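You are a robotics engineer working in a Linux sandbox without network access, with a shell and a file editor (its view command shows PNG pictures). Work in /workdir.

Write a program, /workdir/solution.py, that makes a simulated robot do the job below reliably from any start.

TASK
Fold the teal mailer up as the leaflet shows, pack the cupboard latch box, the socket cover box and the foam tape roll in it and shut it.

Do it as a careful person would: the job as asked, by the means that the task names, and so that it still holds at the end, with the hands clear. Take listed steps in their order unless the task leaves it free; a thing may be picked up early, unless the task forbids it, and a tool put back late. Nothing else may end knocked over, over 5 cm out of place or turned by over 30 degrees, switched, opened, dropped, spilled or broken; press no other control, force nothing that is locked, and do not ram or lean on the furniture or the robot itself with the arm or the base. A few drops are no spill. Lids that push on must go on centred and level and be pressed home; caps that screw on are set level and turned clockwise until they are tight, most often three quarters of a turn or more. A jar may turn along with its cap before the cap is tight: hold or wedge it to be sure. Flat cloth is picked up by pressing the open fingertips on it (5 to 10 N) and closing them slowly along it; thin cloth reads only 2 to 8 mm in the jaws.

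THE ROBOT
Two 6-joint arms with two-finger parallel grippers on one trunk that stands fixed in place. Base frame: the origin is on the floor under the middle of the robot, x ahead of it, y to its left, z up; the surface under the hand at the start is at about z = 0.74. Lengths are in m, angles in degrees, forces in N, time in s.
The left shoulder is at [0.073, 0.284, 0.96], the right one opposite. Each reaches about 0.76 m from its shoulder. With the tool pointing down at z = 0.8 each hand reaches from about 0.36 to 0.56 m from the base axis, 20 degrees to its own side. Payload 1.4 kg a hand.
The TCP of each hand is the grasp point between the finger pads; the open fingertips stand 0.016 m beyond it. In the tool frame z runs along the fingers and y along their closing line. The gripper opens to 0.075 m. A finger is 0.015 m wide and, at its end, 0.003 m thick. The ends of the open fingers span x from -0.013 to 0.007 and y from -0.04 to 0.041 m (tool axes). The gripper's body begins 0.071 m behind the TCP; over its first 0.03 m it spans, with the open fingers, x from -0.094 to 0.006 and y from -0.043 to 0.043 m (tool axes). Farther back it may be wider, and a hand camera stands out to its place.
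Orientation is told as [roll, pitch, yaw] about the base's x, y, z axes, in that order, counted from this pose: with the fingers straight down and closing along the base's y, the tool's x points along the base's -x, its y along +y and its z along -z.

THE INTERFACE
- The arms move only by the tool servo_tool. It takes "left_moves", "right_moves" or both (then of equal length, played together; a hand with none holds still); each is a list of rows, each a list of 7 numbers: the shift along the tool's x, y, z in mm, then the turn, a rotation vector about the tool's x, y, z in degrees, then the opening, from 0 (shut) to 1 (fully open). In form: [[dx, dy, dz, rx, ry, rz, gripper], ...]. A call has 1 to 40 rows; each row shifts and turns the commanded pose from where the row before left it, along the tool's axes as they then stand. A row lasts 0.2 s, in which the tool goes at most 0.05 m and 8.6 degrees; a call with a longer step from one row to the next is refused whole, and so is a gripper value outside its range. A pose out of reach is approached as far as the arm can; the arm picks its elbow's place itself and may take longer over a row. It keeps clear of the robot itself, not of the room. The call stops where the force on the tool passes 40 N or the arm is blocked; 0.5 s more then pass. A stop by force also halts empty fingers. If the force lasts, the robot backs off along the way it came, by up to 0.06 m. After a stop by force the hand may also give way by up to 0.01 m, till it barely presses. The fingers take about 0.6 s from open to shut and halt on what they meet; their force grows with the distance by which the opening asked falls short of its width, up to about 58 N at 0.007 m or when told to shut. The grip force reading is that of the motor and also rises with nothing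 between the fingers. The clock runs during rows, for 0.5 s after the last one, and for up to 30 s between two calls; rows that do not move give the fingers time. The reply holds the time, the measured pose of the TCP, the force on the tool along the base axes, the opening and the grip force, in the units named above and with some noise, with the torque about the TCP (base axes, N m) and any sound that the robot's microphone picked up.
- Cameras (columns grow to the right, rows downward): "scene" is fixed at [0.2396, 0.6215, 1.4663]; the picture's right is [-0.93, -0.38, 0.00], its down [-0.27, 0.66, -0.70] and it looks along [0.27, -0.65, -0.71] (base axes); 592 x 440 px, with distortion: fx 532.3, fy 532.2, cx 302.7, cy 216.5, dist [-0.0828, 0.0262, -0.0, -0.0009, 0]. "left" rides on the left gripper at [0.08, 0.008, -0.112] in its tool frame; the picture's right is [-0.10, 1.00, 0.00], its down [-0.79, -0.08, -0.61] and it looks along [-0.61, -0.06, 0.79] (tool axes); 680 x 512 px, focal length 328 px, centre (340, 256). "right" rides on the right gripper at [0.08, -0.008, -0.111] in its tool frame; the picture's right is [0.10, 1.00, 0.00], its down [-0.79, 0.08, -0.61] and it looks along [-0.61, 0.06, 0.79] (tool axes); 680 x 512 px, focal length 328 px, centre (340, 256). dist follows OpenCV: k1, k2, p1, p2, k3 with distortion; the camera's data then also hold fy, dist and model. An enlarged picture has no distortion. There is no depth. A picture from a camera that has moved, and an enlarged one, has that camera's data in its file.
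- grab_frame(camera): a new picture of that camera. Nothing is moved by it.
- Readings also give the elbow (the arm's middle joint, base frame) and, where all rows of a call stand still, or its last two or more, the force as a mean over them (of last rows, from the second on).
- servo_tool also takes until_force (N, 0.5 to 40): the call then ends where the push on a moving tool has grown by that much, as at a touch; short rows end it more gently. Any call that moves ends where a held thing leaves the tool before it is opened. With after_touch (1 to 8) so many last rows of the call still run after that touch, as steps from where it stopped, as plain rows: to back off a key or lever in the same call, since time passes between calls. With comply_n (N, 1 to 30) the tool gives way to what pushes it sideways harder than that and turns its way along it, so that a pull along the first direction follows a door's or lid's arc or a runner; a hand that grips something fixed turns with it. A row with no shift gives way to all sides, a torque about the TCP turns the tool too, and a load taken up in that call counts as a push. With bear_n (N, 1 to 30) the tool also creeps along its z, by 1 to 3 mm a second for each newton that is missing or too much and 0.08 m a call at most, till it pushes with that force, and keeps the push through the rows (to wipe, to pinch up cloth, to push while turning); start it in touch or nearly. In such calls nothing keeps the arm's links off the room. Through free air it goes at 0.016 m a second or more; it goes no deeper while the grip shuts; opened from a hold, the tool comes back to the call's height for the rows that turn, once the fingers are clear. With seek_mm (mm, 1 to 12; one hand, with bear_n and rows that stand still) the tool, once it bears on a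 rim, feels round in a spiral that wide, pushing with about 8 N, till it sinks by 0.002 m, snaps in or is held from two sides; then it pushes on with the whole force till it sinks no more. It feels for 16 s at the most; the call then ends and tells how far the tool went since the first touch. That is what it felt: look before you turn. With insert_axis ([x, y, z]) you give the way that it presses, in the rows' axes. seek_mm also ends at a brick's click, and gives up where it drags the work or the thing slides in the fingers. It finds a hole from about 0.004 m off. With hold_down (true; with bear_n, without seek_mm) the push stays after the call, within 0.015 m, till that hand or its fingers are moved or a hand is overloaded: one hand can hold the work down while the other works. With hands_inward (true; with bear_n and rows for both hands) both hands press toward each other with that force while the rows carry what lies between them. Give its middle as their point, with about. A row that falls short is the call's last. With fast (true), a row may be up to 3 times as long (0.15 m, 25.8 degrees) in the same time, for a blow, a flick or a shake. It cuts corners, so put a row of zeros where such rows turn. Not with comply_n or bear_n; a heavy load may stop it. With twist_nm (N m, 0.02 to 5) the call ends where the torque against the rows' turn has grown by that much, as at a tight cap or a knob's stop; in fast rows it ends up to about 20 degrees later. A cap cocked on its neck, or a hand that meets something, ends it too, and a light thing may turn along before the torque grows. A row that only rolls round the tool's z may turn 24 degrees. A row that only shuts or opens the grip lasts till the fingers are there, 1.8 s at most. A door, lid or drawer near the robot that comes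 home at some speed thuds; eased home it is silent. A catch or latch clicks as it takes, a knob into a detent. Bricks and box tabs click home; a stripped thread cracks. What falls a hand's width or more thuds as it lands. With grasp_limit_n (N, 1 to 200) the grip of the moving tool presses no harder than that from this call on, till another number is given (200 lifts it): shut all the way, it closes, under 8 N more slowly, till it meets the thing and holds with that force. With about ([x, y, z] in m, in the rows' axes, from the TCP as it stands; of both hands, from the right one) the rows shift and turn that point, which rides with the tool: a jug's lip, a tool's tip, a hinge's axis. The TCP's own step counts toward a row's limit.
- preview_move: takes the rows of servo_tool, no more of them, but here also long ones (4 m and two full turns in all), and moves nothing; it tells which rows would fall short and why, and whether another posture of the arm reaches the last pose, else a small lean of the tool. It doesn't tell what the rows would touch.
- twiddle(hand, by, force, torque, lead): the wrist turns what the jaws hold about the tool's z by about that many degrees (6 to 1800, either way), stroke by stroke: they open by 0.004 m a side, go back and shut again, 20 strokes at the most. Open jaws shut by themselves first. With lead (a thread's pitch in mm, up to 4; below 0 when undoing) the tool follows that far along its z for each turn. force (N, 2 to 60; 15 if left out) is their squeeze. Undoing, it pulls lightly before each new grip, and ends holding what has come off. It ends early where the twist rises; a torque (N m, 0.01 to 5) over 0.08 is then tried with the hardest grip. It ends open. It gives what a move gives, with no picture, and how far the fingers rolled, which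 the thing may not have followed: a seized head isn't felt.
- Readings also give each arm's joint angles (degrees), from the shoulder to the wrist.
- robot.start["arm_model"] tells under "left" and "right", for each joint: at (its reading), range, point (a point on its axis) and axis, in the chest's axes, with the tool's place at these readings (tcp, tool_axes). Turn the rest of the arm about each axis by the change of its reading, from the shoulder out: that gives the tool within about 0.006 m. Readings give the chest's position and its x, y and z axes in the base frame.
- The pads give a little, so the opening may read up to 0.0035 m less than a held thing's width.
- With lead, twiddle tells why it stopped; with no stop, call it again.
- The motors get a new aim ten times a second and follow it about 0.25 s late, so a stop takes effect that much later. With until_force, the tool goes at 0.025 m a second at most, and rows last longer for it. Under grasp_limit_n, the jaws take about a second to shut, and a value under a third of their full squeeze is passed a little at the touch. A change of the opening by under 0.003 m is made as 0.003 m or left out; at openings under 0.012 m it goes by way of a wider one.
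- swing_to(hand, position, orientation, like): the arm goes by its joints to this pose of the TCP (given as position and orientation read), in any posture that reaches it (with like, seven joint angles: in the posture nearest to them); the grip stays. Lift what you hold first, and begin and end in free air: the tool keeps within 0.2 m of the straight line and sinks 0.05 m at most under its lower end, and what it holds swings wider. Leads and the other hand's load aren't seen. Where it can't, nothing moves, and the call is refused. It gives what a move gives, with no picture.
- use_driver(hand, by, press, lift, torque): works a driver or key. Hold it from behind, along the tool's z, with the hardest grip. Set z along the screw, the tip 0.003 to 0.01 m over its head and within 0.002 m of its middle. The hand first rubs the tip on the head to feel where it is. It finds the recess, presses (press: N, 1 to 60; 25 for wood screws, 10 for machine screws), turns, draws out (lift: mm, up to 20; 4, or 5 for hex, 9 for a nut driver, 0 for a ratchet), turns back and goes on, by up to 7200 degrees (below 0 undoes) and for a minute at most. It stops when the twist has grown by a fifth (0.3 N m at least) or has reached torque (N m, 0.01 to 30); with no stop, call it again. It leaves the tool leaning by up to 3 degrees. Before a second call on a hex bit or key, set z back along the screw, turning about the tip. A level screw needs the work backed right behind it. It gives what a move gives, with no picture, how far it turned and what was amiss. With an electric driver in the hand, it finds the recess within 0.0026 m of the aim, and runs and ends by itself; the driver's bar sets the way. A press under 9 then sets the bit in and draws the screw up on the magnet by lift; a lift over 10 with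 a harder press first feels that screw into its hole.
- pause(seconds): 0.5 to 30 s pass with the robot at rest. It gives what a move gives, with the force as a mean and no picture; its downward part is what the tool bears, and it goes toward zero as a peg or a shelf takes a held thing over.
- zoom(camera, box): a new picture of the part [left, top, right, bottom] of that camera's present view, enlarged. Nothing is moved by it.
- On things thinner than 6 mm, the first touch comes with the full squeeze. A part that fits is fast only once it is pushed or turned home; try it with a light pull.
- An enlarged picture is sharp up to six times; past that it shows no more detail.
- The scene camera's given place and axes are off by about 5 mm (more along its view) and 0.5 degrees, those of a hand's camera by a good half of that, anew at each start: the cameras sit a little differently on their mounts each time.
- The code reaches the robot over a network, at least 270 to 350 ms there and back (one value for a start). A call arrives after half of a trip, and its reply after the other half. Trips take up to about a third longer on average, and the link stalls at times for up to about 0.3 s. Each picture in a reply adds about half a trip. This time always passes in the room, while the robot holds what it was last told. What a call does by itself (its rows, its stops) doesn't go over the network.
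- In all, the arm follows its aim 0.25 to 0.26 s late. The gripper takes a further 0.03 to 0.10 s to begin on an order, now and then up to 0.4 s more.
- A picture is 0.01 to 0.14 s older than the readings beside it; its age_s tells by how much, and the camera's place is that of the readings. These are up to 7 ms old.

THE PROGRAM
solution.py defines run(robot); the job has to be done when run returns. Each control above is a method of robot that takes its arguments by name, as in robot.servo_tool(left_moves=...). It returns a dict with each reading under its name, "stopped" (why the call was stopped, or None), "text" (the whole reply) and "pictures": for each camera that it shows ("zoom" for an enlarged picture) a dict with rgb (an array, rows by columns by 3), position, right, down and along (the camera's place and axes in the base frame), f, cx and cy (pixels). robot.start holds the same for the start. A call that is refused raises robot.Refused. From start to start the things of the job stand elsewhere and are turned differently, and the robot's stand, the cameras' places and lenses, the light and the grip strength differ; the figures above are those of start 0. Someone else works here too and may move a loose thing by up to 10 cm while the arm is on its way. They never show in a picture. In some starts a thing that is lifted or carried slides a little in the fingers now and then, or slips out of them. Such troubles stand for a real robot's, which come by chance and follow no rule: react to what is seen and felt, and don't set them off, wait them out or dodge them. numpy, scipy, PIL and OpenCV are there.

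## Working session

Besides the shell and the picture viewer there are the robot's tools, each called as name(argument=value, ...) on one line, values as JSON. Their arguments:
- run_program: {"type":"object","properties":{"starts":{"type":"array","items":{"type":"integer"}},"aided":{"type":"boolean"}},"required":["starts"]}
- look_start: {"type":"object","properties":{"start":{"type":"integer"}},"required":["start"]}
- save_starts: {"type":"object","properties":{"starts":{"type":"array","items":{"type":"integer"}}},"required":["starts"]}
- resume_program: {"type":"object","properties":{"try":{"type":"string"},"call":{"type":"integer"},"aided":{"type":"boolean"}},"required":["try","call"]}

Start 0 reads:
time: 0.0
left_position: [0.2734, -0.0169, 0.9533]
left_orientation: [-0.1, -0.5, -0.2]
left_wrist_force: [-1.5, -0.2, -0.5]
left_torque: [0.03, 0.02, -0.01]
left_width: 0.075
left_grip_force: 0.0
left_joint angles: [51.0, 30.7, 0.0, 71.5, 77.4, 90.3, 50.8]
left_elbow: [0.157, 0.18, 1.187]
right_position: [0.2562, -0.299, 0.9985]
right_orientation: [0.3, -0.1, 0.3]
right_wrist_force: [-0.3, 1.6, -0.4]
right_torque: [0.01, 0.0, 0.02]
right_width: 0.075
right_grip_force: 0.1
right_joint angles: [0.1, -6.9, 0.0, 106.9, 79.9, 89.7, -0.2]
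right_elbow: [0.0482, -0.3001, 1.222]
chest position: [-0.0001, 0.0001, 0.9601]
chest axes: [[1.0, 0.0, 0.0], [0.0, 1.0, 0.0], [0.0, 0.0, 1.0]]
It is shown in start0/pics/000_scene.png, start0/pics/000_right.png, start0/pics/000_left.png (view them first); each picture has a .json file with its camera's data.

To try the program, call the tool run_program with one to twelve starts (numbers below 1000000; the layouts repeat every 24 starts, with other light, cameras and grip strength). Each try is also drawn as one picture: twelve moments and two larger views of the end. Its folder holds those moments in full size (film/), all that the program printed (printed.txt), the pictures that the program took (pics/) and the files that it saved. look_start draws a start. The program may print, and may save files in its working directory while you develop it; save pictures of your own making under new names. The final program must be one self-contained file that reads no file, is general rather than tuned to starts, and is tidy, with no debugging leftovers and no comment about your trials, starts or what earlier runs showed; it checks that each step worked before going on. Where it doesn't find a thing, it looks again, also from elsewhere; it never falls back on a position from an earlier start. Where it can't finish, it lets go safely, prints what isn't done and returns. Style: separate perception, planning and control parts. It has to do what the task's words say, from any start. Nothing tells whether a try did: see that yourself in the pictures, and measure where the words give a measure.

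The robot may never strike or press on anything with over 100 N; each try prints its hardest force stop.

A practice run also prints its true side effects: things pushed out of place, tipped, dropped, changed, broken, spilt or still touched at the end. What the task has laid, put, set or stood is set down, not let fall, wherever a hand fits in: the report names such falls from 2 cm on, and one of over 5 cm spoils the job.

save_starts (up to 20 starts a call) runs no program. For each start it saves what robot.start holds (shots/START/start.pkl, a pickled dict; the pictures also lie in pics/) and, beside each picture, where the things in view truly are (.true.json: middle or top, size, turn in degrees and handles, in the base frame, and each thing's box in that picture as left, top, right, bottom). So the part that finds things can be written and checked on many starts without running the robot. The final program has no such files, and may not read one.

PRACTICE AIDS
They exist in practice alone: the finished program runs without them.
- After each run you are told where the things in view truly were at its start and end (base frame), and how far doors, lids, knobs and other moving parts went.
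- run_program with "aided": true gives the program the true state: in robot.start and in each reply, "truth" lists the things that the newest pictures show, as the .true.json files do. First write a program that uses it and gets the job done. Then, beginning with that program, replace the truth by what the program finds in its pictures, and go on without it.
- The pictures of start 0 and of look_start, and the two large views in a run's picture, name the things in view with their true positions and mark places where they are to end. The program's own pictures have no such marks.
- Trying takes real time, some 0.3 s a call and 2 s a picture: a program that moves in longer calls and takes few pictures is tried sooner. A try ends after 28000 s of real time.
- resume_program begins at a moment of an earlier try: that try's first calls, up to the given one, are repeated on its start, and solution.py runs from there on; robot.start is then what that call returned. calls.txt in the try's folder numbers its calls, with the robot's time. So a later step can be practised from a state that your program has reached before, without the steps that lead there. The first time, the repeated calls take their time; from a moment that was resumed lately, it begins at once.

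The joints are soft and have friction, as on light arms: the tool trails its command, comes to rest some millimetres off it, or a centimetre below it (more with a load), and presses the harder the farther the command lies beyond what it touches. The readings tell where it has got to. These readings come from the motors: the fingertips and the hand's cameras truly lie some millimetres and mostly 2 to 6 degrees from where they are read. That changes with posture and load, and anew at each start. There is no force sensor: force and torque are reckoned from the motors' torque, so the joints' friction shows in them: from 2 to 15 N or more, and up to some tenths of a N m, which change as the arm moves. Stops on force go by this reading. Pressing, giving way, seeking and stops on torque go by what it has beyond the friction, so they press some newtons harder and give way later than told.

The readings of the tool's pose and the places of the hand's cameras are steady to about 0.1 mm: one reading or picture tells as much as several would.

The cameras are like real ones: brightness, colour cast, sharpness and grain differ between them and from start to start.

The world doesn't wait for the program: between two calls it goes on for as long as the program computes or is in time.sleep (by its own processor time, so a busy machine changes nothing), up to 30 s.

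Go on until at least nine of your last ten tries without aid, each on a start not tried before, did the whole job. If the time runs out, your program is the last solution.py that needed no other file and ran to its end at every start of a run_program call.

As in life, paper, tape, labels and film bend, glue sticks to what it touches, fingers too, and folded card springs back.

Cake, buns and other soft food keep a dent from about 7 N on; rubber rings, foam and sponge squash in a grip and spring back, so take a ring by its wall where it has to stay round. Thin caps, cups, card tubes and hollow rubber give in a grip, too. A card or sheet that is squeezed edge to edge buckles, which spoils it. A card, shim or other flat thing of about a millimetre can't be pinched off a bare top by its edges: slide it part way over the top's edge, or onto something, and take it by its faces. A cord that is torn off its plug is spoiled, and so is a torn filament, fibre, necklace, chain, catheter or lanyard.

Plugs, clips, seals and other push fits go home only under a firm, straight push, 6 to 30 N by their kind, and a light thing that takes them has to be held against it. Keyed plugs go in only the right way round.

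```bash
cd /workdir; ls -laR . | head -50; cat start0/pics/*.json; nproc; free -g; python3 -c "import sys,numpy,scipy,cv2,PIL;print(sys.version,numpy.__version__,scipy.__version__,cv2.__version__,PIL.__version__)"
```

```text
.:
total 16
drwxr-xr-x  4 agent agent 4096 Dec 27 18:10 .
drwxr-xr-x 22 root  root  4096 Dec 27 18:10 ..
drwxr-xr-x  2 agent agent 4096 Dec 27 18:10 pics
drwxr-xr-x  3 agent agent 4096 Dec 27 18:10 start0

./pics:
total 8
drwxr-xr-x 2 agent agent 4096 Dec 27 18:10 .
drwxr-xr-x 4 agent agent 4096 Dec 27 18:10 ..

./start0:
total 12
drwxr-xr-x 3 agent agent 4096 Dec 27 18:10 .
drwxr-xr-x 4 agent agent 4096 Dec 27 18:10 ..
drwxr-xr-x 2 agent agent 4096 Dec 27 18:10 pics

./start0/pics:
total 1248
drwxr-xr-x 2 agent agent   4096 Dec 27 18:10 .
drwxr-xr-x 3 agent agent   4096 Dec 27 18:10 ..
-rw-r--r-- 1 agent agent    200 Jan  1  1970 000_left.json
-rw-r--r-- 1 agent agent 436517 Jan  1  1970 000_left.png
-rw-r--r-- 1 agent agent    198 Jan  1  1970 000_right.json
-rw-r--r-- 1 agent agent 448371 Jan  1  1970 000_right.png
-rw-r--r-- 1 agent agent    275 Jan  1  1970 000_scene.json
-rw-r--r-- 1 agent agent 365352 Jan  1  1970 000_scene.png
{"position": [0.1922, -0.0081, 1.0651], "right": [0.1023, 0.9948, -0.0009], "down": [0.7821, -0.0798, 0.6181], "along": [0.6147, -0.064, -0.7861], "f": 327.7, "cx": 340.0, "cy": 256.0, "age_s": 0.045}{"position": [0.1767, -0.3079, 1.1091], "right": [-0.1023, 0.9947, 0.0053], "down": [0.7855, 0.0776, 0.6139], "along": [0.6103, 0.067, -0.7893], "f": 327.7, "cx": 340.0, "cy": 256.0, "age_s": 0.035}{"position": [0.2396, 0.6215, 1.4663], "right": [-0.9252, -0.3796, 0.0], "down": [-0.2706, 0.6595, -0.7014], "along": [0.2662, -0.6489, -0.7128], "f": 532.3, "cx": 302.7, "cy": 216.5, "fy": 532.2, "dist": [-0.0828, 0.0262, -0.0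, -0.0009, 0], "model": "radial", "age_s": 0.09}2
               total        used        free      shared  buff/cache   available
Mem:               3           0           3           0           0           3
Swap:              0           0           0
3.13.15 (main, Aug  5 2026, 12:25:43) [GCC 15.3.0] 2.3.5 1.16.1 4.12.0 12.3.0
```

View /workdir/start0/pics/000_scene.png

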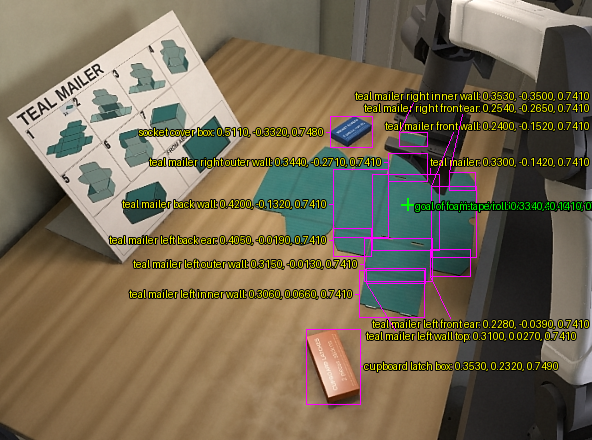

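View /workdir/start0/pics/000_right.png

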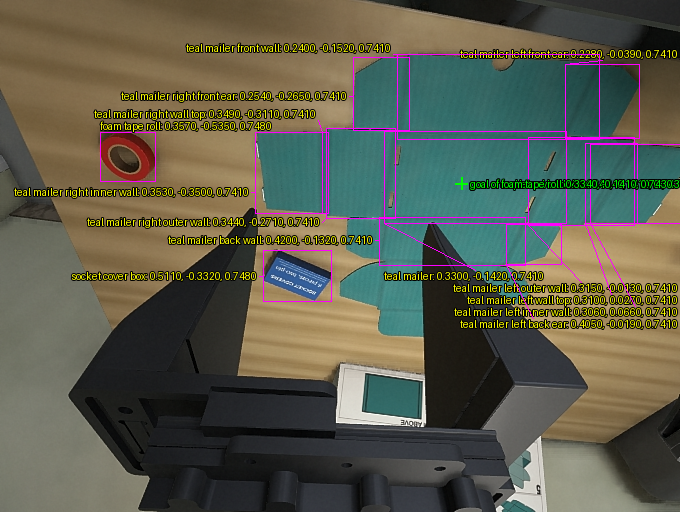

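View /workdir/start0/pics/000_left.png

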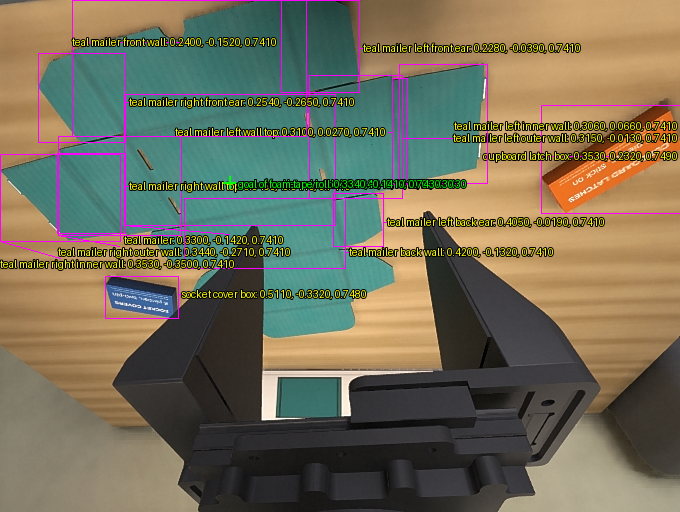

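save_starts(starts=[0,1,2,3,4,5,6,7,8,9,10,11])

```text
shots/0: start.pkl, pics/000_scene.true.json, pics/000_right.true.json, pics/000_left.true.json
shots/1: start.pkl, pics/000_scene.true.json, pics/000_right.true.json, pics/000_left.true.json
shots/2: start.pkl, pics/000_scene.true.json, pics/000_right.true.json, pics/000_left.true.json
shots/3: start.pkl, pics/000_scene.true.json, pics/000_right.true.json, pics/000_left.true.json
shots/4: start.pkl, pics/000_scene.true.json, pics/000_right.true.json, pics/000_left.true.json
shots/5: start.pkl, pics/000_scene.true.json, pics/000_right.true.json, pics/000_left.true.json
shots/6: start.pkl, pics/000_scene.true.json, pics/000_right.true.json, pics/000_left.true.json
shots/7: start.pkl, pics/000_scene.true.json, pics/000_right.true.json, pics/000_left.true.json
shots/8: start.pkl, pics/000_scene.true.json, pics/000_right.true.json, pics/000_left.true.json
shots/9: start.pkl, pics/000_scene.true.json, pics/000_right.true.json, pics/000_left.true.json
shots/10: start.pkl, pics/000_scene.true.json, pics/000_right.true.json, pics/000_left.true.json
shots/11: start.pkl, pics/000_scene.true.json, pics/000_right.true.json, pics/000_left.true.json
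```

look_start(start=1)

```text
time: 0.0
left_position: [0.3073, 0.1354, 0.985]
left_orientation: [0.1, -0.5, -0.1]
left_wrist_force: [-0.3, 0.4, 0.9]
left_torque: [0.03, -0.03, 0.03]
left_width: 0.075
left_grip_force: 0.1
left_joint angles: [29.7, 13.3, 0.0, 88.5, 77.8, 90.3, 29.6]
left_elbow: [0.1302, 0.26, 1.217]
right_position: [0.295, -0.1566, 0.9873]
right_orientation: [0.5, -0.1, -0.1]
right_wrist_force: [0.3, 0.2, -0.9]
right_torque: [0.0, -0.01, 0.0]
right_width: 0.075
right_grip_force: 0.0
right_joint angles: [27.0, 8.7, 0.0, 93.5, 77.4, 89.6, 27.0]
right_elbow: [0.1139, -0.2729, 1.2208]
chest position: [0.0001, -0.0, 0.9599]
chest axes: [[1.0, 0.0, 0.0], [0.0, 1.0, 0.0], [0.0, 0.0, 1.0]]
pictures: runs/002_start1/pics/000_scene.png, runs/002_start1/pics/000_right.png, runs/002_start1/pics/000_left.png
```

save_starts(starts=[12,13,14,15,16,17,18,19,20,21,22,23])

```text
shots/12: start.pkl, pics/000_scene.true.json, pics/000_right.true.json, pics/000_left.true.json
shots/13: start.pkl, pics/000_scene.true.json, pics/000_right.true.json, pics/000_left.true.json
shots/14: start.pkl, pics/000_scene.true.json, pics/000_right.true.json, pics/000_left.true.json
shots/15: start.pkl, pics/000_scene.true.json, pics/000_right.true.json, pics/000_left.true.json
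shots/16: start.pkl, pics/000_scene.true.json, pics/000_right.true.json, pics/000_left.true.json
shots/17: start.pkl, pics/000_scene.true.json, pics/000_right.true.json, pics/000_left.true.json
shots/18: start.pkl, pics/000_scene.true.json, pics/000_right.true.json, pics/000_left.true.json
shots/19: start.pkl, pics/000_scene.true.json, pics/000_right.true.json, pics/000_left.true.json
shots/20: start.pkl, pics/000_scene.true.json, pics/000_right.true.json, pics/000_left.true.json
shots/21: start.pkl, pics/000_scene.true.json, pics/000_right.true.json, pics/000_left.true.json
shots/22: start.pkl, pics/000_scene.true.json, pics/000_right.true.json, pics/000_left.true.json
shots/23: start.pkl, pics/000_scene.true.json, pics/000_right.true.json, pics/000_left.true.json
```

```bash
cd /workdir; ls -R shots/0; cat shots/0/pics/000_right.true.json; echo; python3 -c "
import pickle
s=pickle.load(open('shots/0/start.pkl','rb'))
for k,v in s.items():
    if k=='pictures':
        for c,p in v.items(): print(c,{a:(b if a!='rgb' else b.shape) for a,b in p.items()})
    else: print(k,repr(v))
"
```

```text
shots/0:
pics
start.pkl

shots/0/pics:
000_left.json
000_left.png
000_left.true.json
000_right.json
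000_right.png
000_right.true.json
000_scene.json
000_scene.png
000_scene.true.json
{"time_s": 0.0, "things": [{"name": "teal mailer", "centre": [0.33, -0.142, 0.741], "size": [0.186, 0.108, 0.003], "yaw": -84.0, "tilt": 0, "foot_top_z": [0.74, 0.743], "box": [384, 131, 566, 223]}, {"name": "cupboard latch box", "centre": [0.353, 0.232, 0.749], "size": [0.105, 0.048, 0.018], "yaw": -51.0, "tilt": 0, "foot_top_z": [0.74, 0.758]}, {"name": "teal mailer inside", "top": [0.334, -0.141, 0.743], "size": [0.142, 0.081], "yaw": -84.0}, {"name": "socket cover box", "centre": [0.511, -0.332, 0.748], "size": [0.085, 0.052, 0.017], "yaw": -111.0, "tilt": 0, "foot_top_z": [0.74, 0.757], "box": [263, 250, 331, 301]}, {"name": "foam tape roll", "centre": [0.357, -0.535, 0.748], "size": [0.052, 0.052, 0.016], "yaw": -3.0, "tilt": 0, "foot_top_z": [0.74, 0.756], "box": [100, 132, 155, 181]}, {"name": "teal mailer left front ear", "centre": [0.228, -0.039, 0.741], "handles": [[0.23, -0.02, 0.741]], "moves": "turns", "axis": [0.99, 0.11, 0.0], "pivot": [0.229, -0.063, 0.741], "now": -0.0, "shut_open": [90.0, 0.0], "box": [565, 64, 639, 138]}, {"name": "teal mailer left outer wall", "centre": [0.315, -0.013, 0.741], "moves": "turns", "axis": [0.99, 0.11, 0.0], "pivot": [0.319, -0.049, 0.741], "now": -0.0, "shut_open": [90.0, 0.0], "box": [528, 137, 634, 225]}, {"name": "teal mailer left wall top", "centre": [0.31, 0.027, 0.741], "moves": "turns", "axis": [0.99, 0.11, 0.0], "pivot": [0.311, 0.023, 0.741], "now": 0.0, "shut_open": [90.0, 0.0], "box": [585, 143, 637, 223]}, {"name": "teal mailer left inner wall", "centre": [0.306, 0.066, 0.741], "handles": [[0.303, 0.094, 0.741]], "moves": "turns", "axis": [0.99, 0.11, 0.0], "pivot": [0.31, 0.03, 0.741], "now": 0.0, "shut_open": [90.0, 0.0], "box":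 [590, 144, 680, 223]}, {"name": "teal mailer front wall", "centre": [0.24, -0.152, 0.741], "moves": "turns", "axis": [-0.11, 0.99, 0.0], "pivot": [0.276, -0.148, 0.741], "now": 0.0, "shut_open": [90.0, 0.0], "box": [397, 54, 599, 139]}, {"name": "teal mailer left back ear", "centre": [0.405, -0.019, 0.741], "handles": [[0.399, -0.001, 0.741]], "moves": "turns", "axis": [0.99, 0.11, 0.0], "pivot": [0.41, -0.042, 0.741], "now": 0.0, "shut_open": [90.0, 0.0], "box": [506, 224, 561, 264]}, {"name": "teal mailer right front ear", "centre": [0.254, -0.265, 0.741], "handles": [[0.26, -0.283, 0.741]], "moves": "turns", "axis": [-0.99, -0.11, 0.0], "pivot": [0.249, -0.242, 0.741], "now": -0.0, "shut_open": [90.0, 0.0], "box": [353, 57, 409, 130]}, {"name": "teal mailer right outer wall", "centre": [0.344, -0.271, 0.741], "moves": "turns", "axis": [-0.99, -0.11, 0.0], "pivot": [0.34, -0.235, 0.741], "now": -0.0, "shut_open": [90.0, 0.0], "box": [326, 128, 395, 218]}, {"name": "teal mailer right wall top", "centre": [0.349, -0.311, 0.741], "moves": "turns", "axis": [-0.99, -0.11, 0.0], "pivot": [0.348, -0.307, 0.741], "now": 0.0, "shut_open": [90.0, 0.0], "box": [322, 132, 328, 213]}, {"name": "teal mailer back wall", "centre": [0.42, -0.132, 0.741], "moves": "turns", "axis": [0.11, -0.99, 0.0], "pivot": [0.383, -0.136, 0.741], "now": -0.0, "shut_open": [90.0, 0.0], "box": [379, 217, 525, 265]}, {"name": "teal mailer right inner wall", "centre": [0.353, -0.35, 0.741], "handles": [[0.356, -0.378, 0.741]], "moves": "turns", "axis": [-0.99, -0.11, 0.0], "pivot": [0.349, -0.314, 0.741], "now": 0.0, "shut_open": [90.0, 0.0], "box": [255, 132, 322, 213]}]}
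stopped None
text 'time: 0.0\nleft_position: [0.2734, -0.0169, 0.9533]\nleft_orientation: [-0.1, -0.5, -0.2]\nleft_wrist_force: [-1.5, -0.2, -0.5]\nleft_torque: [0.03, 0.02, -0.01]\nleft_width: 0.075\nleft_grip_force: 0.0\nleft_joint angles: [51.0, 30.7, 0.0, 71.5, 77.4, 90.3, 50.8]\nleft_elbow: [0.157, 0.18, 1.187]\nright_position: [0.2562, -0.299, 0.9985]\nright_orientation: [0.3, -0.1, 0.3]\nright_wrist_force: [-0.3, 1.6, -0.4]\nright_torque: [0.01, 0.0, 0.02]\nright_width: 0.075\nright_grip_force: 0.1\nright_joint angles: [0.1, -6.9, 0.0, 106.9, 79.9, 89.7, -0.2]\nright_elbow: [0.0482, -0.3001, 1.222]\nchest position: [-0.0001, 0.0001, 0.9601]\nchest axes: [[1.0, 0.0, 0.0], [0.0, 1.0, 0.0], [0.0, 0.0, 1.0]]'
time 0.0
left_position [0.2734, -0.0169, 0.9533]
left_orientation [-0.1, -0.5, -0.2]
left_wrist_force [-1.5, -0.2, -0.5]
left_torque [0.03, 0.02, -0.01]
left_width 0.075
left_grip_force 0.0
left_joint angles [51.0, 30.7, 0.0, 71.5, 77.4, 90.3, 50.8]
left_elbow [0.157, 0.18, 1.187]
right_position [0.2562, -0.299, 0.9985]
right_orientation [0.3, -0.1, 0.3]
right_wrist_force [-0.3, 1.6, -0.4]
right_torque [0.01, 0.0, 0.02]
right_width 0.075
right_grip_force 0.1
right_joint angles [0.1, -6.9, 0.0, 106.9, 79.9, 89.7, -0.2]
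right_elbow [0.0482, -0.3001, 1.222]
chest position [-0.0001, 0.0001, 0.9601]
chest axes [[1.0, 0.0, 0.0], [0.0, 1.0, 0.0], [0.0, 0.0, 1.0]]
scene {'position': array([0.2396, 0.6215, 1.4663]), 'right': array([-0.9252, -0.3796,  0.    ]), 'down': array([-0.2706,  0.6595, -0.7014]), 'along': array([ 0.2662, -0.6489, -0.7128]), 'f': 532.3, 'cx': 302.7, 'cy': 216.5, 'fy': 532.2, 'dist': array([-0.0828,  0.0262, -0.    , -0.0009,  0.    ]), 'model': 'radial', 'age_s': 0.09, 'rgb': (440, 592, 3)}
right {'position': array([ 0.1767, -0.3079,  1.1091]), 'right': array([-0.1023,  0.9947,  0.0053]), 'down': array([0.7855, 0.0776, 0.6139]), 'along': array([ 0.6103,  0.067 , -0.7893]), 'f': 327.7, 'cx': 340.0, 'cy': 256.0, 'age_s': 0.035, 'rgb': (512, 680, 3)}
left {'position': array([ 0.1922, -0.0081,  1.0651]), 'right': array([ 1.023e-01,  9.948e-01, -9.000e-04]), 'down': array([ 0.7821, -0.0798,  0.6181]), 'along': array([ 0.6147, -0.064 , -0.7861]), 'f': 327.7, 'cx': 340.0, 'cy': 256.0, 'age_s': 0.045, 'rgb': (512, 680, 3)}
arm_model {'left': {'at': [51.03, 30.66, 0.0, 71.54, 77.41, 90.28, 50.82], 'range': [[-148.0, 173.0], [-88.0, 118.0], [0.0, 0.0], [2.0, 175.0], [-88.0, 88.0], [2.0, 178.0], [-118.0, 118.0]], 'point': [[0.06, 0.3, -0.0409], [0.0726, 0.2844, 0.0], [0.0726, 0.2844, 0.0], [0.1572, 0.1798, 0.2271], [0.3158, -0.0163, 0.2339], [0.341, -0.0473, 0.1602], [0.3164, -0.0167, 0.1246]], 'axis': [[0.0, 0.0, -1.0], [0.7774, 0.629, 0.0], [0.0, 0.0, 0.0], [0.7774, 0.629, 0.0], [0.7774, 0.629, 0.0], [0.6289, -0.7774, 0.0067], [-0.008, 0.0021, 1.0]], 'slides': [False, False, False, False, False, False, False], 'tcp': [0.2735, -0.0168, -0.0067], 'tool_axes': [[-1.0, 0.0035, -0.0081], [0.0035, 1.0, -0.0021], [0.008, -0.0021, -1.0]]}, 'right': {'at': [0.13, -6.95, 0.0, 106.89, 79.94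, 89.71, -0.21], 'range': [[-148.0, 173.0], [-88.0, 118.0], [0.0, 0.0], [2.0, 175.0], [-88.0, 88.0], [2.0, 178.0], [-118.0, 118.0]], 'point': [[0.06, -0.3, -0.0409], [0.08, -0.2999, 0.0], [0.08, -0.2999, 0.0], [0.0481, -0.3, 0.2621], [0.2998, -0.2994, 0.2789], [0.3394, -0.2994, 0.2049], [0.3, -0.2993, 0.1696]], 'axis': [[0.0, 0.0, 1.0], [-0.0023, 1.0, 0.0], [0.0, 0.0, 0.0], [-0.0023, 1.0, 0.0], [-0.0023, 1.0, 0.0], [-1.0, -0.0023, -0.0021], [0.002, 0.0051, -1.0]], 'slides': [False, False, False, False, False, False, False], 'tcp': [0.2562, -0.2989, 0.0385], 'tool_axes': [[-1.0, -0.006, -0.0021], [-0.006, 1.0, 0.0051], [0.002, 0.0051, -1.0]]}}
```

View /workdir/runs/002_start1/pics/000_scene.png

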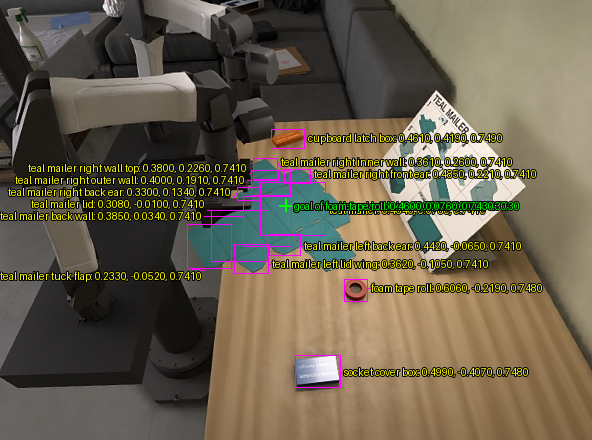

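```bash
cd /workdir; mkdir -p dev; cat > dev/survey.py <<'E'
import json,pickle,glob,numpy as np
from PIL import Image,ImageDraw
for s in range(24):
    T={}
    for f in glob.glob(f'shots/{s}/pics/*.true.json'):
        for t in json.load(open(f))['things']: T[t['name']]=t
    st=pickle.load(open(f'shots/{s}/start.pkl','rb'))
    m=T['teal mailer']
    bw=T.get('teal mailer back wall'); 
    d=np.array(bw['centre'])-m['centre'] if bw else [0,0]
    print(s,'M',m['centre'],m['size'],m['yaw'],'backdir',round(np.degrees(np.arctan2(d[1],d[0]))),'cam',st['scene']['position'],st['scene']['rgb'].shape, st['left']['rgb'].shape,st['left']['f'])
    for n,t in T.items():
        if 'mailer' not in n: print('     ',n,t.get('centre'),t.get('size'),t.get('yaw'))
    print('     chest',st['chest position'],st['left_position'],st['right_position'])
for k in range(4):
    im=Image.new('RGB',(592*3,440*2))
    for i in range(6):
        a=Image.open(f'shots/{k*6+i}/pics/000_scene.png'); ImageDraw.Draw(a).text((5,5),str(k*6+i),fill='yellow')
        im.paste(a,(592*(i%3),440*(i//3)))
    im.save(f'dev/survey{k}.png')
E
python3 dev/survey.py
```

```text
Traceback (most recent call last):
  File "/workdir/dev/survey.py", line 11, in <module>
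    print(s,'M',m['centre'],m['size'],m['yaw'],'backdir',round(np.degrees(np.arctan2(d[1],d[0]))),'cam',st['scene']['position'],st['scene']['rgb'].shape, st['left']['rgb'].shape,st['left']['f'])
                                                                                                        ~~^^^^^^^^^
KeyError: 'scene'
```

```bash
cd /workdir; sed -i "s/st\['scene'\]/st['pictures']['scene']/g; s/st\['left'\]/st['pictures']['left']/g" dev/survey.py; python3 dev/survey.py
```

```text
0 M [0.33, -0.142, 0.741] [0.186, 0.108, 0.003] -84.0 backdir 6 cam [0.2396 0.6215 1.4663] (440, 592, 3) (512, 680, 3) 327.7
      cupboard latch box [0.353, 0.232, 0.749] [0.105, 0.048, 0.018] -51.0
      socket cover box [0.511, -0.332, 0.748] [0.085, 0.052, 0.017] -111.0
      foam tape roll [0.357, -0.535, 0.748] [0.052, 0.052, 0.016] -3.0
     chest [-0.0001, 0.0001, 0.9601] [0.2734, -0.0169, 0.9533] [0.2562, -0.299, 0.9985]
1 M [0.464, 0.078, 0.741] [0.186, 0.108, 0.003] 119.0 backdir -151 cam [ 0.4608 -0.6992  1.5063] (440, 592, 3) (512, 680, 3) 327.7
      cupboard latch box [0.461, 0.419, 0.749] [0.105, 0.048, 0.018] -154.0
      socket cover box [0.499, -0.407, 0.748] [0.085, 0.052, 0.017] -177.0
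      foam tape roll [0.606, -0.219, 0.748] [0.052, 0.052, 0.016] -149.0
     chest [0.0001, -0.0, 0.9599] [0.3073, 0.1354, 0.985] [0.295, -0.1566, 0.9873]
2 M [0.504, 0.009, 0.741] [0.186, 0.108, 0.003] 28.0 backdir 118 cam [0.414  0.7332 1.4839] (440, 592, 3) (512, 680, 3) 327.7
      cupboard latch box [0.529, 0.346, 0.749] [0.105, 0.048, 0.018] 89.0
      socket cover box [0.462, -0.471, 0.748] [0.085, 0.052, 0.017] 52.0
      foam tape roll [0.412, -0.282, 0.748] [0.052, 0.052, 0.016] -80.0
     chest [0.0001, 0.0002, 0.9598] [0.3129, 0.1175, 0.9529] [0.3691, -0.2051, 0.9521]
3 M [0.455, -0.051, 0.741] [0.186, 0.108, 0.003] 109.0 backdir -161 cam [0.5043 0.6123 1.5735] (440, 592, 3) (512, 680, 3) 327.7
      cupboard latch box [0.381, 0.282, 0.749] [0.105, 0.048, 0.018] -12.0
      socket cover box [0.377, -0.461, 0.748] [0.085, 0.052, 0.017] -81.0
      foam tape roll [0.276, -0.324, 0.748] [0.052, 0.052, 0.016] 126.0
     chest [0.0001, 0.0001, 0.9601] [0.2714, 0.0435, 0.953] [0.3333, -0.2889, 0.9526]
4 M [0.487, 0.087, 0.741] [0.186, 0.108, 0.003] -151.0 backdir -62 cam [0.1007 0.9383 1.7017] (440, 592, 3) (512, 680, 3) 327.7
      cupboard latch box [0.403, 0.36, 0.749] [0.105, 0.048, 0.018] -57.0
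      socket cover box [0.292, -0.254, 0.748] [0.085, 0.052, 0.017] 103.0
      foam tape roll [0.516, -0.43, 0.748] [0.052, 0.052, 0.016] -46.0
     chest [-0.0, 0.0001, 0.9601] [0.3028, 0.1395, 1.0209] [0.3094, -0.1277, 1.0019]
5 M [0.453, 0.038, 0.741] [0.186, 0.108, 0.003] -126.0 backdir -36 cam [ 0.2292 -0.706   1.3415] (440, 592, 3) (512, 680, 3) 327.7
      cupboard latch box [0.578, 0.307, 0.749] [0.105, 0.048, 0.018] -161.0
      socket cover box [0.436, -0.301, 0.748] [0.085, 0.052, 0.017] 58.0
      foam tape roll [0.566, -0.317, 0.748] [0.052, 0.052, 0.016] -8.0
     chest [-0.0, -0.0, 0.96] [0.3161, 0.1139, 0.9526] [0.2548, -0.1013, 1.0204]
6 M [0.367, -0.043, 0.741] [0.186, 0.108, 0.003] -97.0 backdir 0 cam [ 0.1129 -0.6059  1.6508] (440, 592, 3) (512, 680, 3) 327.7
      cupboard latch box [0.329, 0.315, 0.749] [0.105, 0.048, 0.018] 162.0
      socket cover box [0.368, -0.39, 0.748] [0.085, 0.052, 0.017] -82.0
      foam tape roll [0.534, -0.428, 0.748] [0.052, 0.052, 0.016] 135.0
     chest [0.0, -0.0002, 0.96] [0.2947, 0.4056, 0.9507] [0.2126, -0.513, 0.9742]
7 M [0.429, -0.135, 0.741] [0.186, 0.108, 0.003] -151.0 backdir -61 cam [0.1334 0.8987 2.2288] (440, 592, 3) (512, 680, 3) 327.7
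      cupboard latch box [0.437, 0.241, 0.749] [0.105, 0.048, 0.018] -150.0
      socket cover box [0.269, -0.389, 0.748] [0.085, 0.052, 0.017] -3.0
      foam tape roll [0.451, -0.472, 0.748] [0.052, 0.052, 0.016] -57.0
     chest [-0.0001, -0.0001, 0.96] [0.2739, -0.0121, 0.9536] [0.2946, -0.2616, 0.9523]
8 M [0.338, -0.077, 0.741] [0.186, 0.108, 0.003] -113.0 backdir 0 cam [0.1615 0.9754 1.6862] (440, 592, 3) (512, 680, 3) 327.7
      cupboard latch box [0.374, 0.323, 0.749] [0.105, 0.048, 0.018] -86.0
      socket cover box [0.646, -0.38, 0.748] [0.085, 0.052, 0.017] -23.0
      foam tape roll [0.426, -0.379, 0.748] [0.052, 0.052, 0.016] 160.0
     chest [0.0, 0.0001, 0.9601] [0.2725, 0.031, 0.953] [0.3083, -0.2463, 1.0254]
9 M [0.438, -0.071, 0.741] [0.186, 0.108, 0.003] -89.0 backdir 1 cam [0.101  0.8021 1.356 ] (440, 592, 3) (512, 680, 3) 327.7
      cupboard latch box [0.394, 0.411, 0.749] [0.105, 0.048, 0.018] 21.0
      socket cover box [0.618, -0.295, 0.748] [0.085, 0.052, 0.017] -68.0
      foam tape roll [0.293, -0.255, 0.748] [0.052, 0.052, 0.016] -163.0
     chest [0.0002, 0.0001, 0.9602] [0.2644, 0.0752, 0.9738] [0.3584, -0.1663, 0.9515]
10 M [0.379, -0.05, 0.741] [0.186, 0.108, 0.003] -86.0 backdir 0 cam [0.0821 0.6672 1.4079] (440, 592, 3) (512, 680, 3) 327.7
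      cupboard latch box [0.507, 0.376, 0.749] [0.105, 0.048, 0.018] -176.0
      socket cover box [0.301, -0.363, 0.748] [0.085, 0.052, 0.017] 26.0
      foam tape roll [0.462, -0.394, 0.748] [0.052, 0.052, 0.016] 134.0
     chest [0.0001, 0.0001, 0.9598] [0.2724, 0.0312, 0.9521] [0.346, -0.2698, 0.9515]
11 M [0.332, -0.097, 0.741] [0.186, 0.108, 0.003] -94.0 backdir 0 cam [-0.067  -1.1483  1.5468] (440, 592, 3) (512, 680, 3) 327.7
      cupboard latch box [0.489, 0.179, 0.749] [0.105, 0.048, 0.018] -131.0
      socket cover box [0.398, -0.442, 0.748] [0.085, 0.052, 0.017] 116.0
      foam tape roll [0.598, -0.276, 0.748] [0.052, 0.052, 0.016] 161.0
     chest [-0.0001, -0.0001, 0.96] [0.2749, 0.0034, 0.9521] [0.2955, -0.2638, 0.9515]
12 M [0.43, -0.122, 0.741] [0.186, 0.108, 0.003] -81.0 backdir 0 cam [ 0.4191 -0.7466  1.5429] (440, 592, 3) (512, 680, 3) 327.7
      cupboard latch box [0.514, 0.366, 0.749] [0.105, 0.048, 0.018] -165.0
      socket cover box [0.459, -0.463, 0.748] [0.085, 0.052, 0.017] 156.0
      foam tape roll [0.6, -0.406, 0.748] [0.052, 0.052, 0.016] 82.0
     chest [-0.0002, -0.0001, 0.9601] [0.2739, 0.0155, 0.9767] [0.3117, -0.2426, 0.9526]
13 M [0.295, -0.092, 0.741] [0.186, 0.108, 0.003] -68.0 backdir 0 cam [0.2848 0.8044 1.3793] (440, 592, 3) (512, 680, 3) 327.7
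      cupboard latch box [0.534, 0.312, 0.749] [0.105, 0.048, 0.018] -70.0
      socket cover box [0.541, -0.24, 0.748] [0.085, 0.052, 0.017] 52.0
      foam tape roll [0.257, -0.365, 0.748] [0.052, 0.052, 0.016] 143.0
     chest [0.0001, -0.0, 0.96] [0.27, 0.0499, 0.9518] [0.3131, -0.2413, 0.9516]
14 M [0.277, -0.155, 0.741] [0.186, 0.108, 0.003] -106.0 backdir 0 cam [0.1502 1.1144 2.0273] (440, 592, 3) (512, 680, 3) 327.7
      cupboard latch box [0.423, 0.257, 0.749] [0.105, 0.048, 0.018] 126.0
      socket cover box [0.523, -0.365, 0.748] [0.085, 0.052, 0.017] -102.0
      foam tape roll [0.561, -0.473, 0.748] [0.052, 0.052, 0.016] -120.0
     chest [-0.0, 0.0, 0.96] [0.2729, -0.0124, 0.9524] [0.3342, -0.3824, 0.9516]
15 M [0.385, 0.077, 0.741] [0.186, 0.108, 0.003] -90.0 backdir 0 cam [0.2957 0.7633 1.5348] (440, 592, 3) (512, 680, 3) 327.7
      cupboard latch box [0.397, 0.43, 0.749] [0.105, 0.048, 0.018] -92.0
      socket cover box [0.492, -0.209, 0.748] [0.085, 0.052, 0.017] 85.0
      foam tape roll [0.298, -0.207, 0.748] [0.052, 0.052, 0.016] 57.0
     chest [0.0002, -0.0002, 0.9601] [0.2992, 0.1479, 0.9781] [0.3141, -0.1129, 0.9518]
16 M [0.389, 0.067, 0.741] [0.186, 0.108, 0.003] -105.0 backdir -15 cam [ 0.377  -0.936   1.6864] (440, 592, 3) (512, 680, 3) 327.7
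      cupboard latch box [0.292, 0.468, 0.749] [0.105, 0.048, 0.018] -136.0
      socket cover box [0.429, -0.329, 0.748] [0.085, 0.052, 0.017] -26.0
      foam tape roll [0.421, -0.164, 0.748] [0.052, 0.052, 0.016] 29.0
     chest [0.0003, -0.0001, 0.9599] [0.354, 0.1802, 0.9516] [0.2589, -0.0834, 0.9951]
17 M [0.455, -0.011, 0.741] [0.186, 0.108, 0.003] 125.0 backdir -145 cam [ 0.4891 -0.8383  1.3537] (440, 592, 3) (512, 680, 3) 327.7
      cupboard latch box [0.441, 0.298, 0.749] [0.105, 0.048, 0.018] -16.0
      socket cover box [0.23, -0.325, 0.748] [0.085, 0.052, 0.017] -100.0
      foam tape roll [0.525, -0.406, 0.748] [0.052, 0.052, 0.016] 116.0
     chest [-0.0001, -0.0, 0.9601] [0.3227, 0.0932, 0.9528] [0.3555, -0.2332, 0.9523]
18 M [0.444, -0.109, 0.741] [0.186, 0.108, 0.003] -37.0 backdir 54 cam [ 0.4982 -0.8275  1.4891] (440, 592, 3) (512, 680, 3) 327.7
      cupboard latch box [0.356, 0.271, 0.749] [0.105, 0.048, 0.018] 126.0
      socket cover box [0.597, -0.399, 0.748] [0.085, 0.052, 0.017] -68.0
      foam tape roll [0.366, -0.325, 0.748] [0.052, 0.052, 0.016] 133.0
     chest [0.0002, 0.0, 0.96] [0.2721, 0.0363, 0.9938] [0.2974, -0.2599, 0.9527]
19 M [0.366, -0.061, 0.741] [0.186, 0.108, 0.003] -89.0 backdir 1 cam [ 0.3648 -0.6582  1.6249] (440, 592, 3) (512, 680, 3) 327.7
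      cupboard latch box [0.443, 0.407, 0.749] [0.105, 0.048, 0.018] 26.0
      socket cover box [0.634, -0.245, 0.748] [0.085, 0.052, 0.017] -51.0
      foam tape roll [0.496, -0.354, 0.748] [0.052, 0.052, 0.016] -69.0
     chest [-0.0001, -0.0001, 0.9601] [0.2659, 0.0717, 1.0104] [0.2368, -0.4895, 1.0207]
20 M [0.362, -0.197, 0.741] [0.186, 0.108, 0.003] -69.0 backdir 21 cam [-0.039  -1.1155  1.5882] (440, 592, 3) (512, 680, 3) 327.7
      cupboard latch box [0.358, 0.239, 0.749] [0.105, 0.048, 0.018] -91.0
      socket cover box [0.318, -0.466, 0.748] [0.085, 0.052, 0.017] -160.0
      foam tape roll [0.447, -0.497, 0.748] [0.052, 0.052, 0.016] -101.0
     chest [0.0002, 0.0, 0.96] [0.2703, -0.0412, 0.9528] [0.274, -0.2837, 0.9513]
21 M [0.361, -0.027, 0.741] [0.186, 0.108, 0.003] -92.0 backdir -2 cam [ 0.0229 -0.9916  1.5941] (440, 592, 3) (512, 680, 3) 327.7
      cupboard latch box [0.329, 0.377, 0.749] [0.105, 0.048, 0.018] -160.0
      socket cover box [0.497, -0.34, 0.748] [0.085, 0.052, 0.017] -46.0
      foam tape roll [0.24, -0.242, 0.748] [0.052, 0.052, 0.016] -127.0
     chest [-0.0002, -0.0001, 0.9599] [0.3233, 0.0909, 0.9519] [0.2989, -0.15, 0.9916]
22 M [0.428, -0.055, 0.741] [0.186, 0.108, 0.003] -47.0 backdir 44 cam [0.18   0.5656 1.5246] (440, 592, 3) (512, 680, 3) 327.7
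      cupboard latch box [0.392, 0.286, 0.749] [0.105, 0.048, 0.018] 95.0
      socket cover box [0.444, -0.342, 0.748] [0.085, 0.052, 0.017] -27.0
      foam tape roll [0.332, -0.235, 0.748] [0.052, 0.052, 0.016] 61.0
     chest [-0.0, 0.0001, 0.9601] [0.2698, 0.0514, 0.9526] [0.2954, -0.1553, 1.004]
23 M [0.397, -0.02, 0.741] [0.186, 0.108, 0.003] -88.0 backdir 1 cam [-0.223   0.8278  2.1875] (440, 592, 3) (512, 680, 3) 327.7
      cupboard latch box [0.389, 0.371, 0.749] [0.105, 0.048, 0.018] -125.0
      socket cover box [0.255, -0.246, 0.748] [0.085, 0.052, 0.017] 110.0
      foam tape roll [0.523, -0.362, 0.748] [0.052, 0.052, 0.016] 160.0
     chest [-0.0, 0.0002, 0.96] [0.2564, 0.0889, 1.0069] [0.3301, -0.2163, 0.9526]
```

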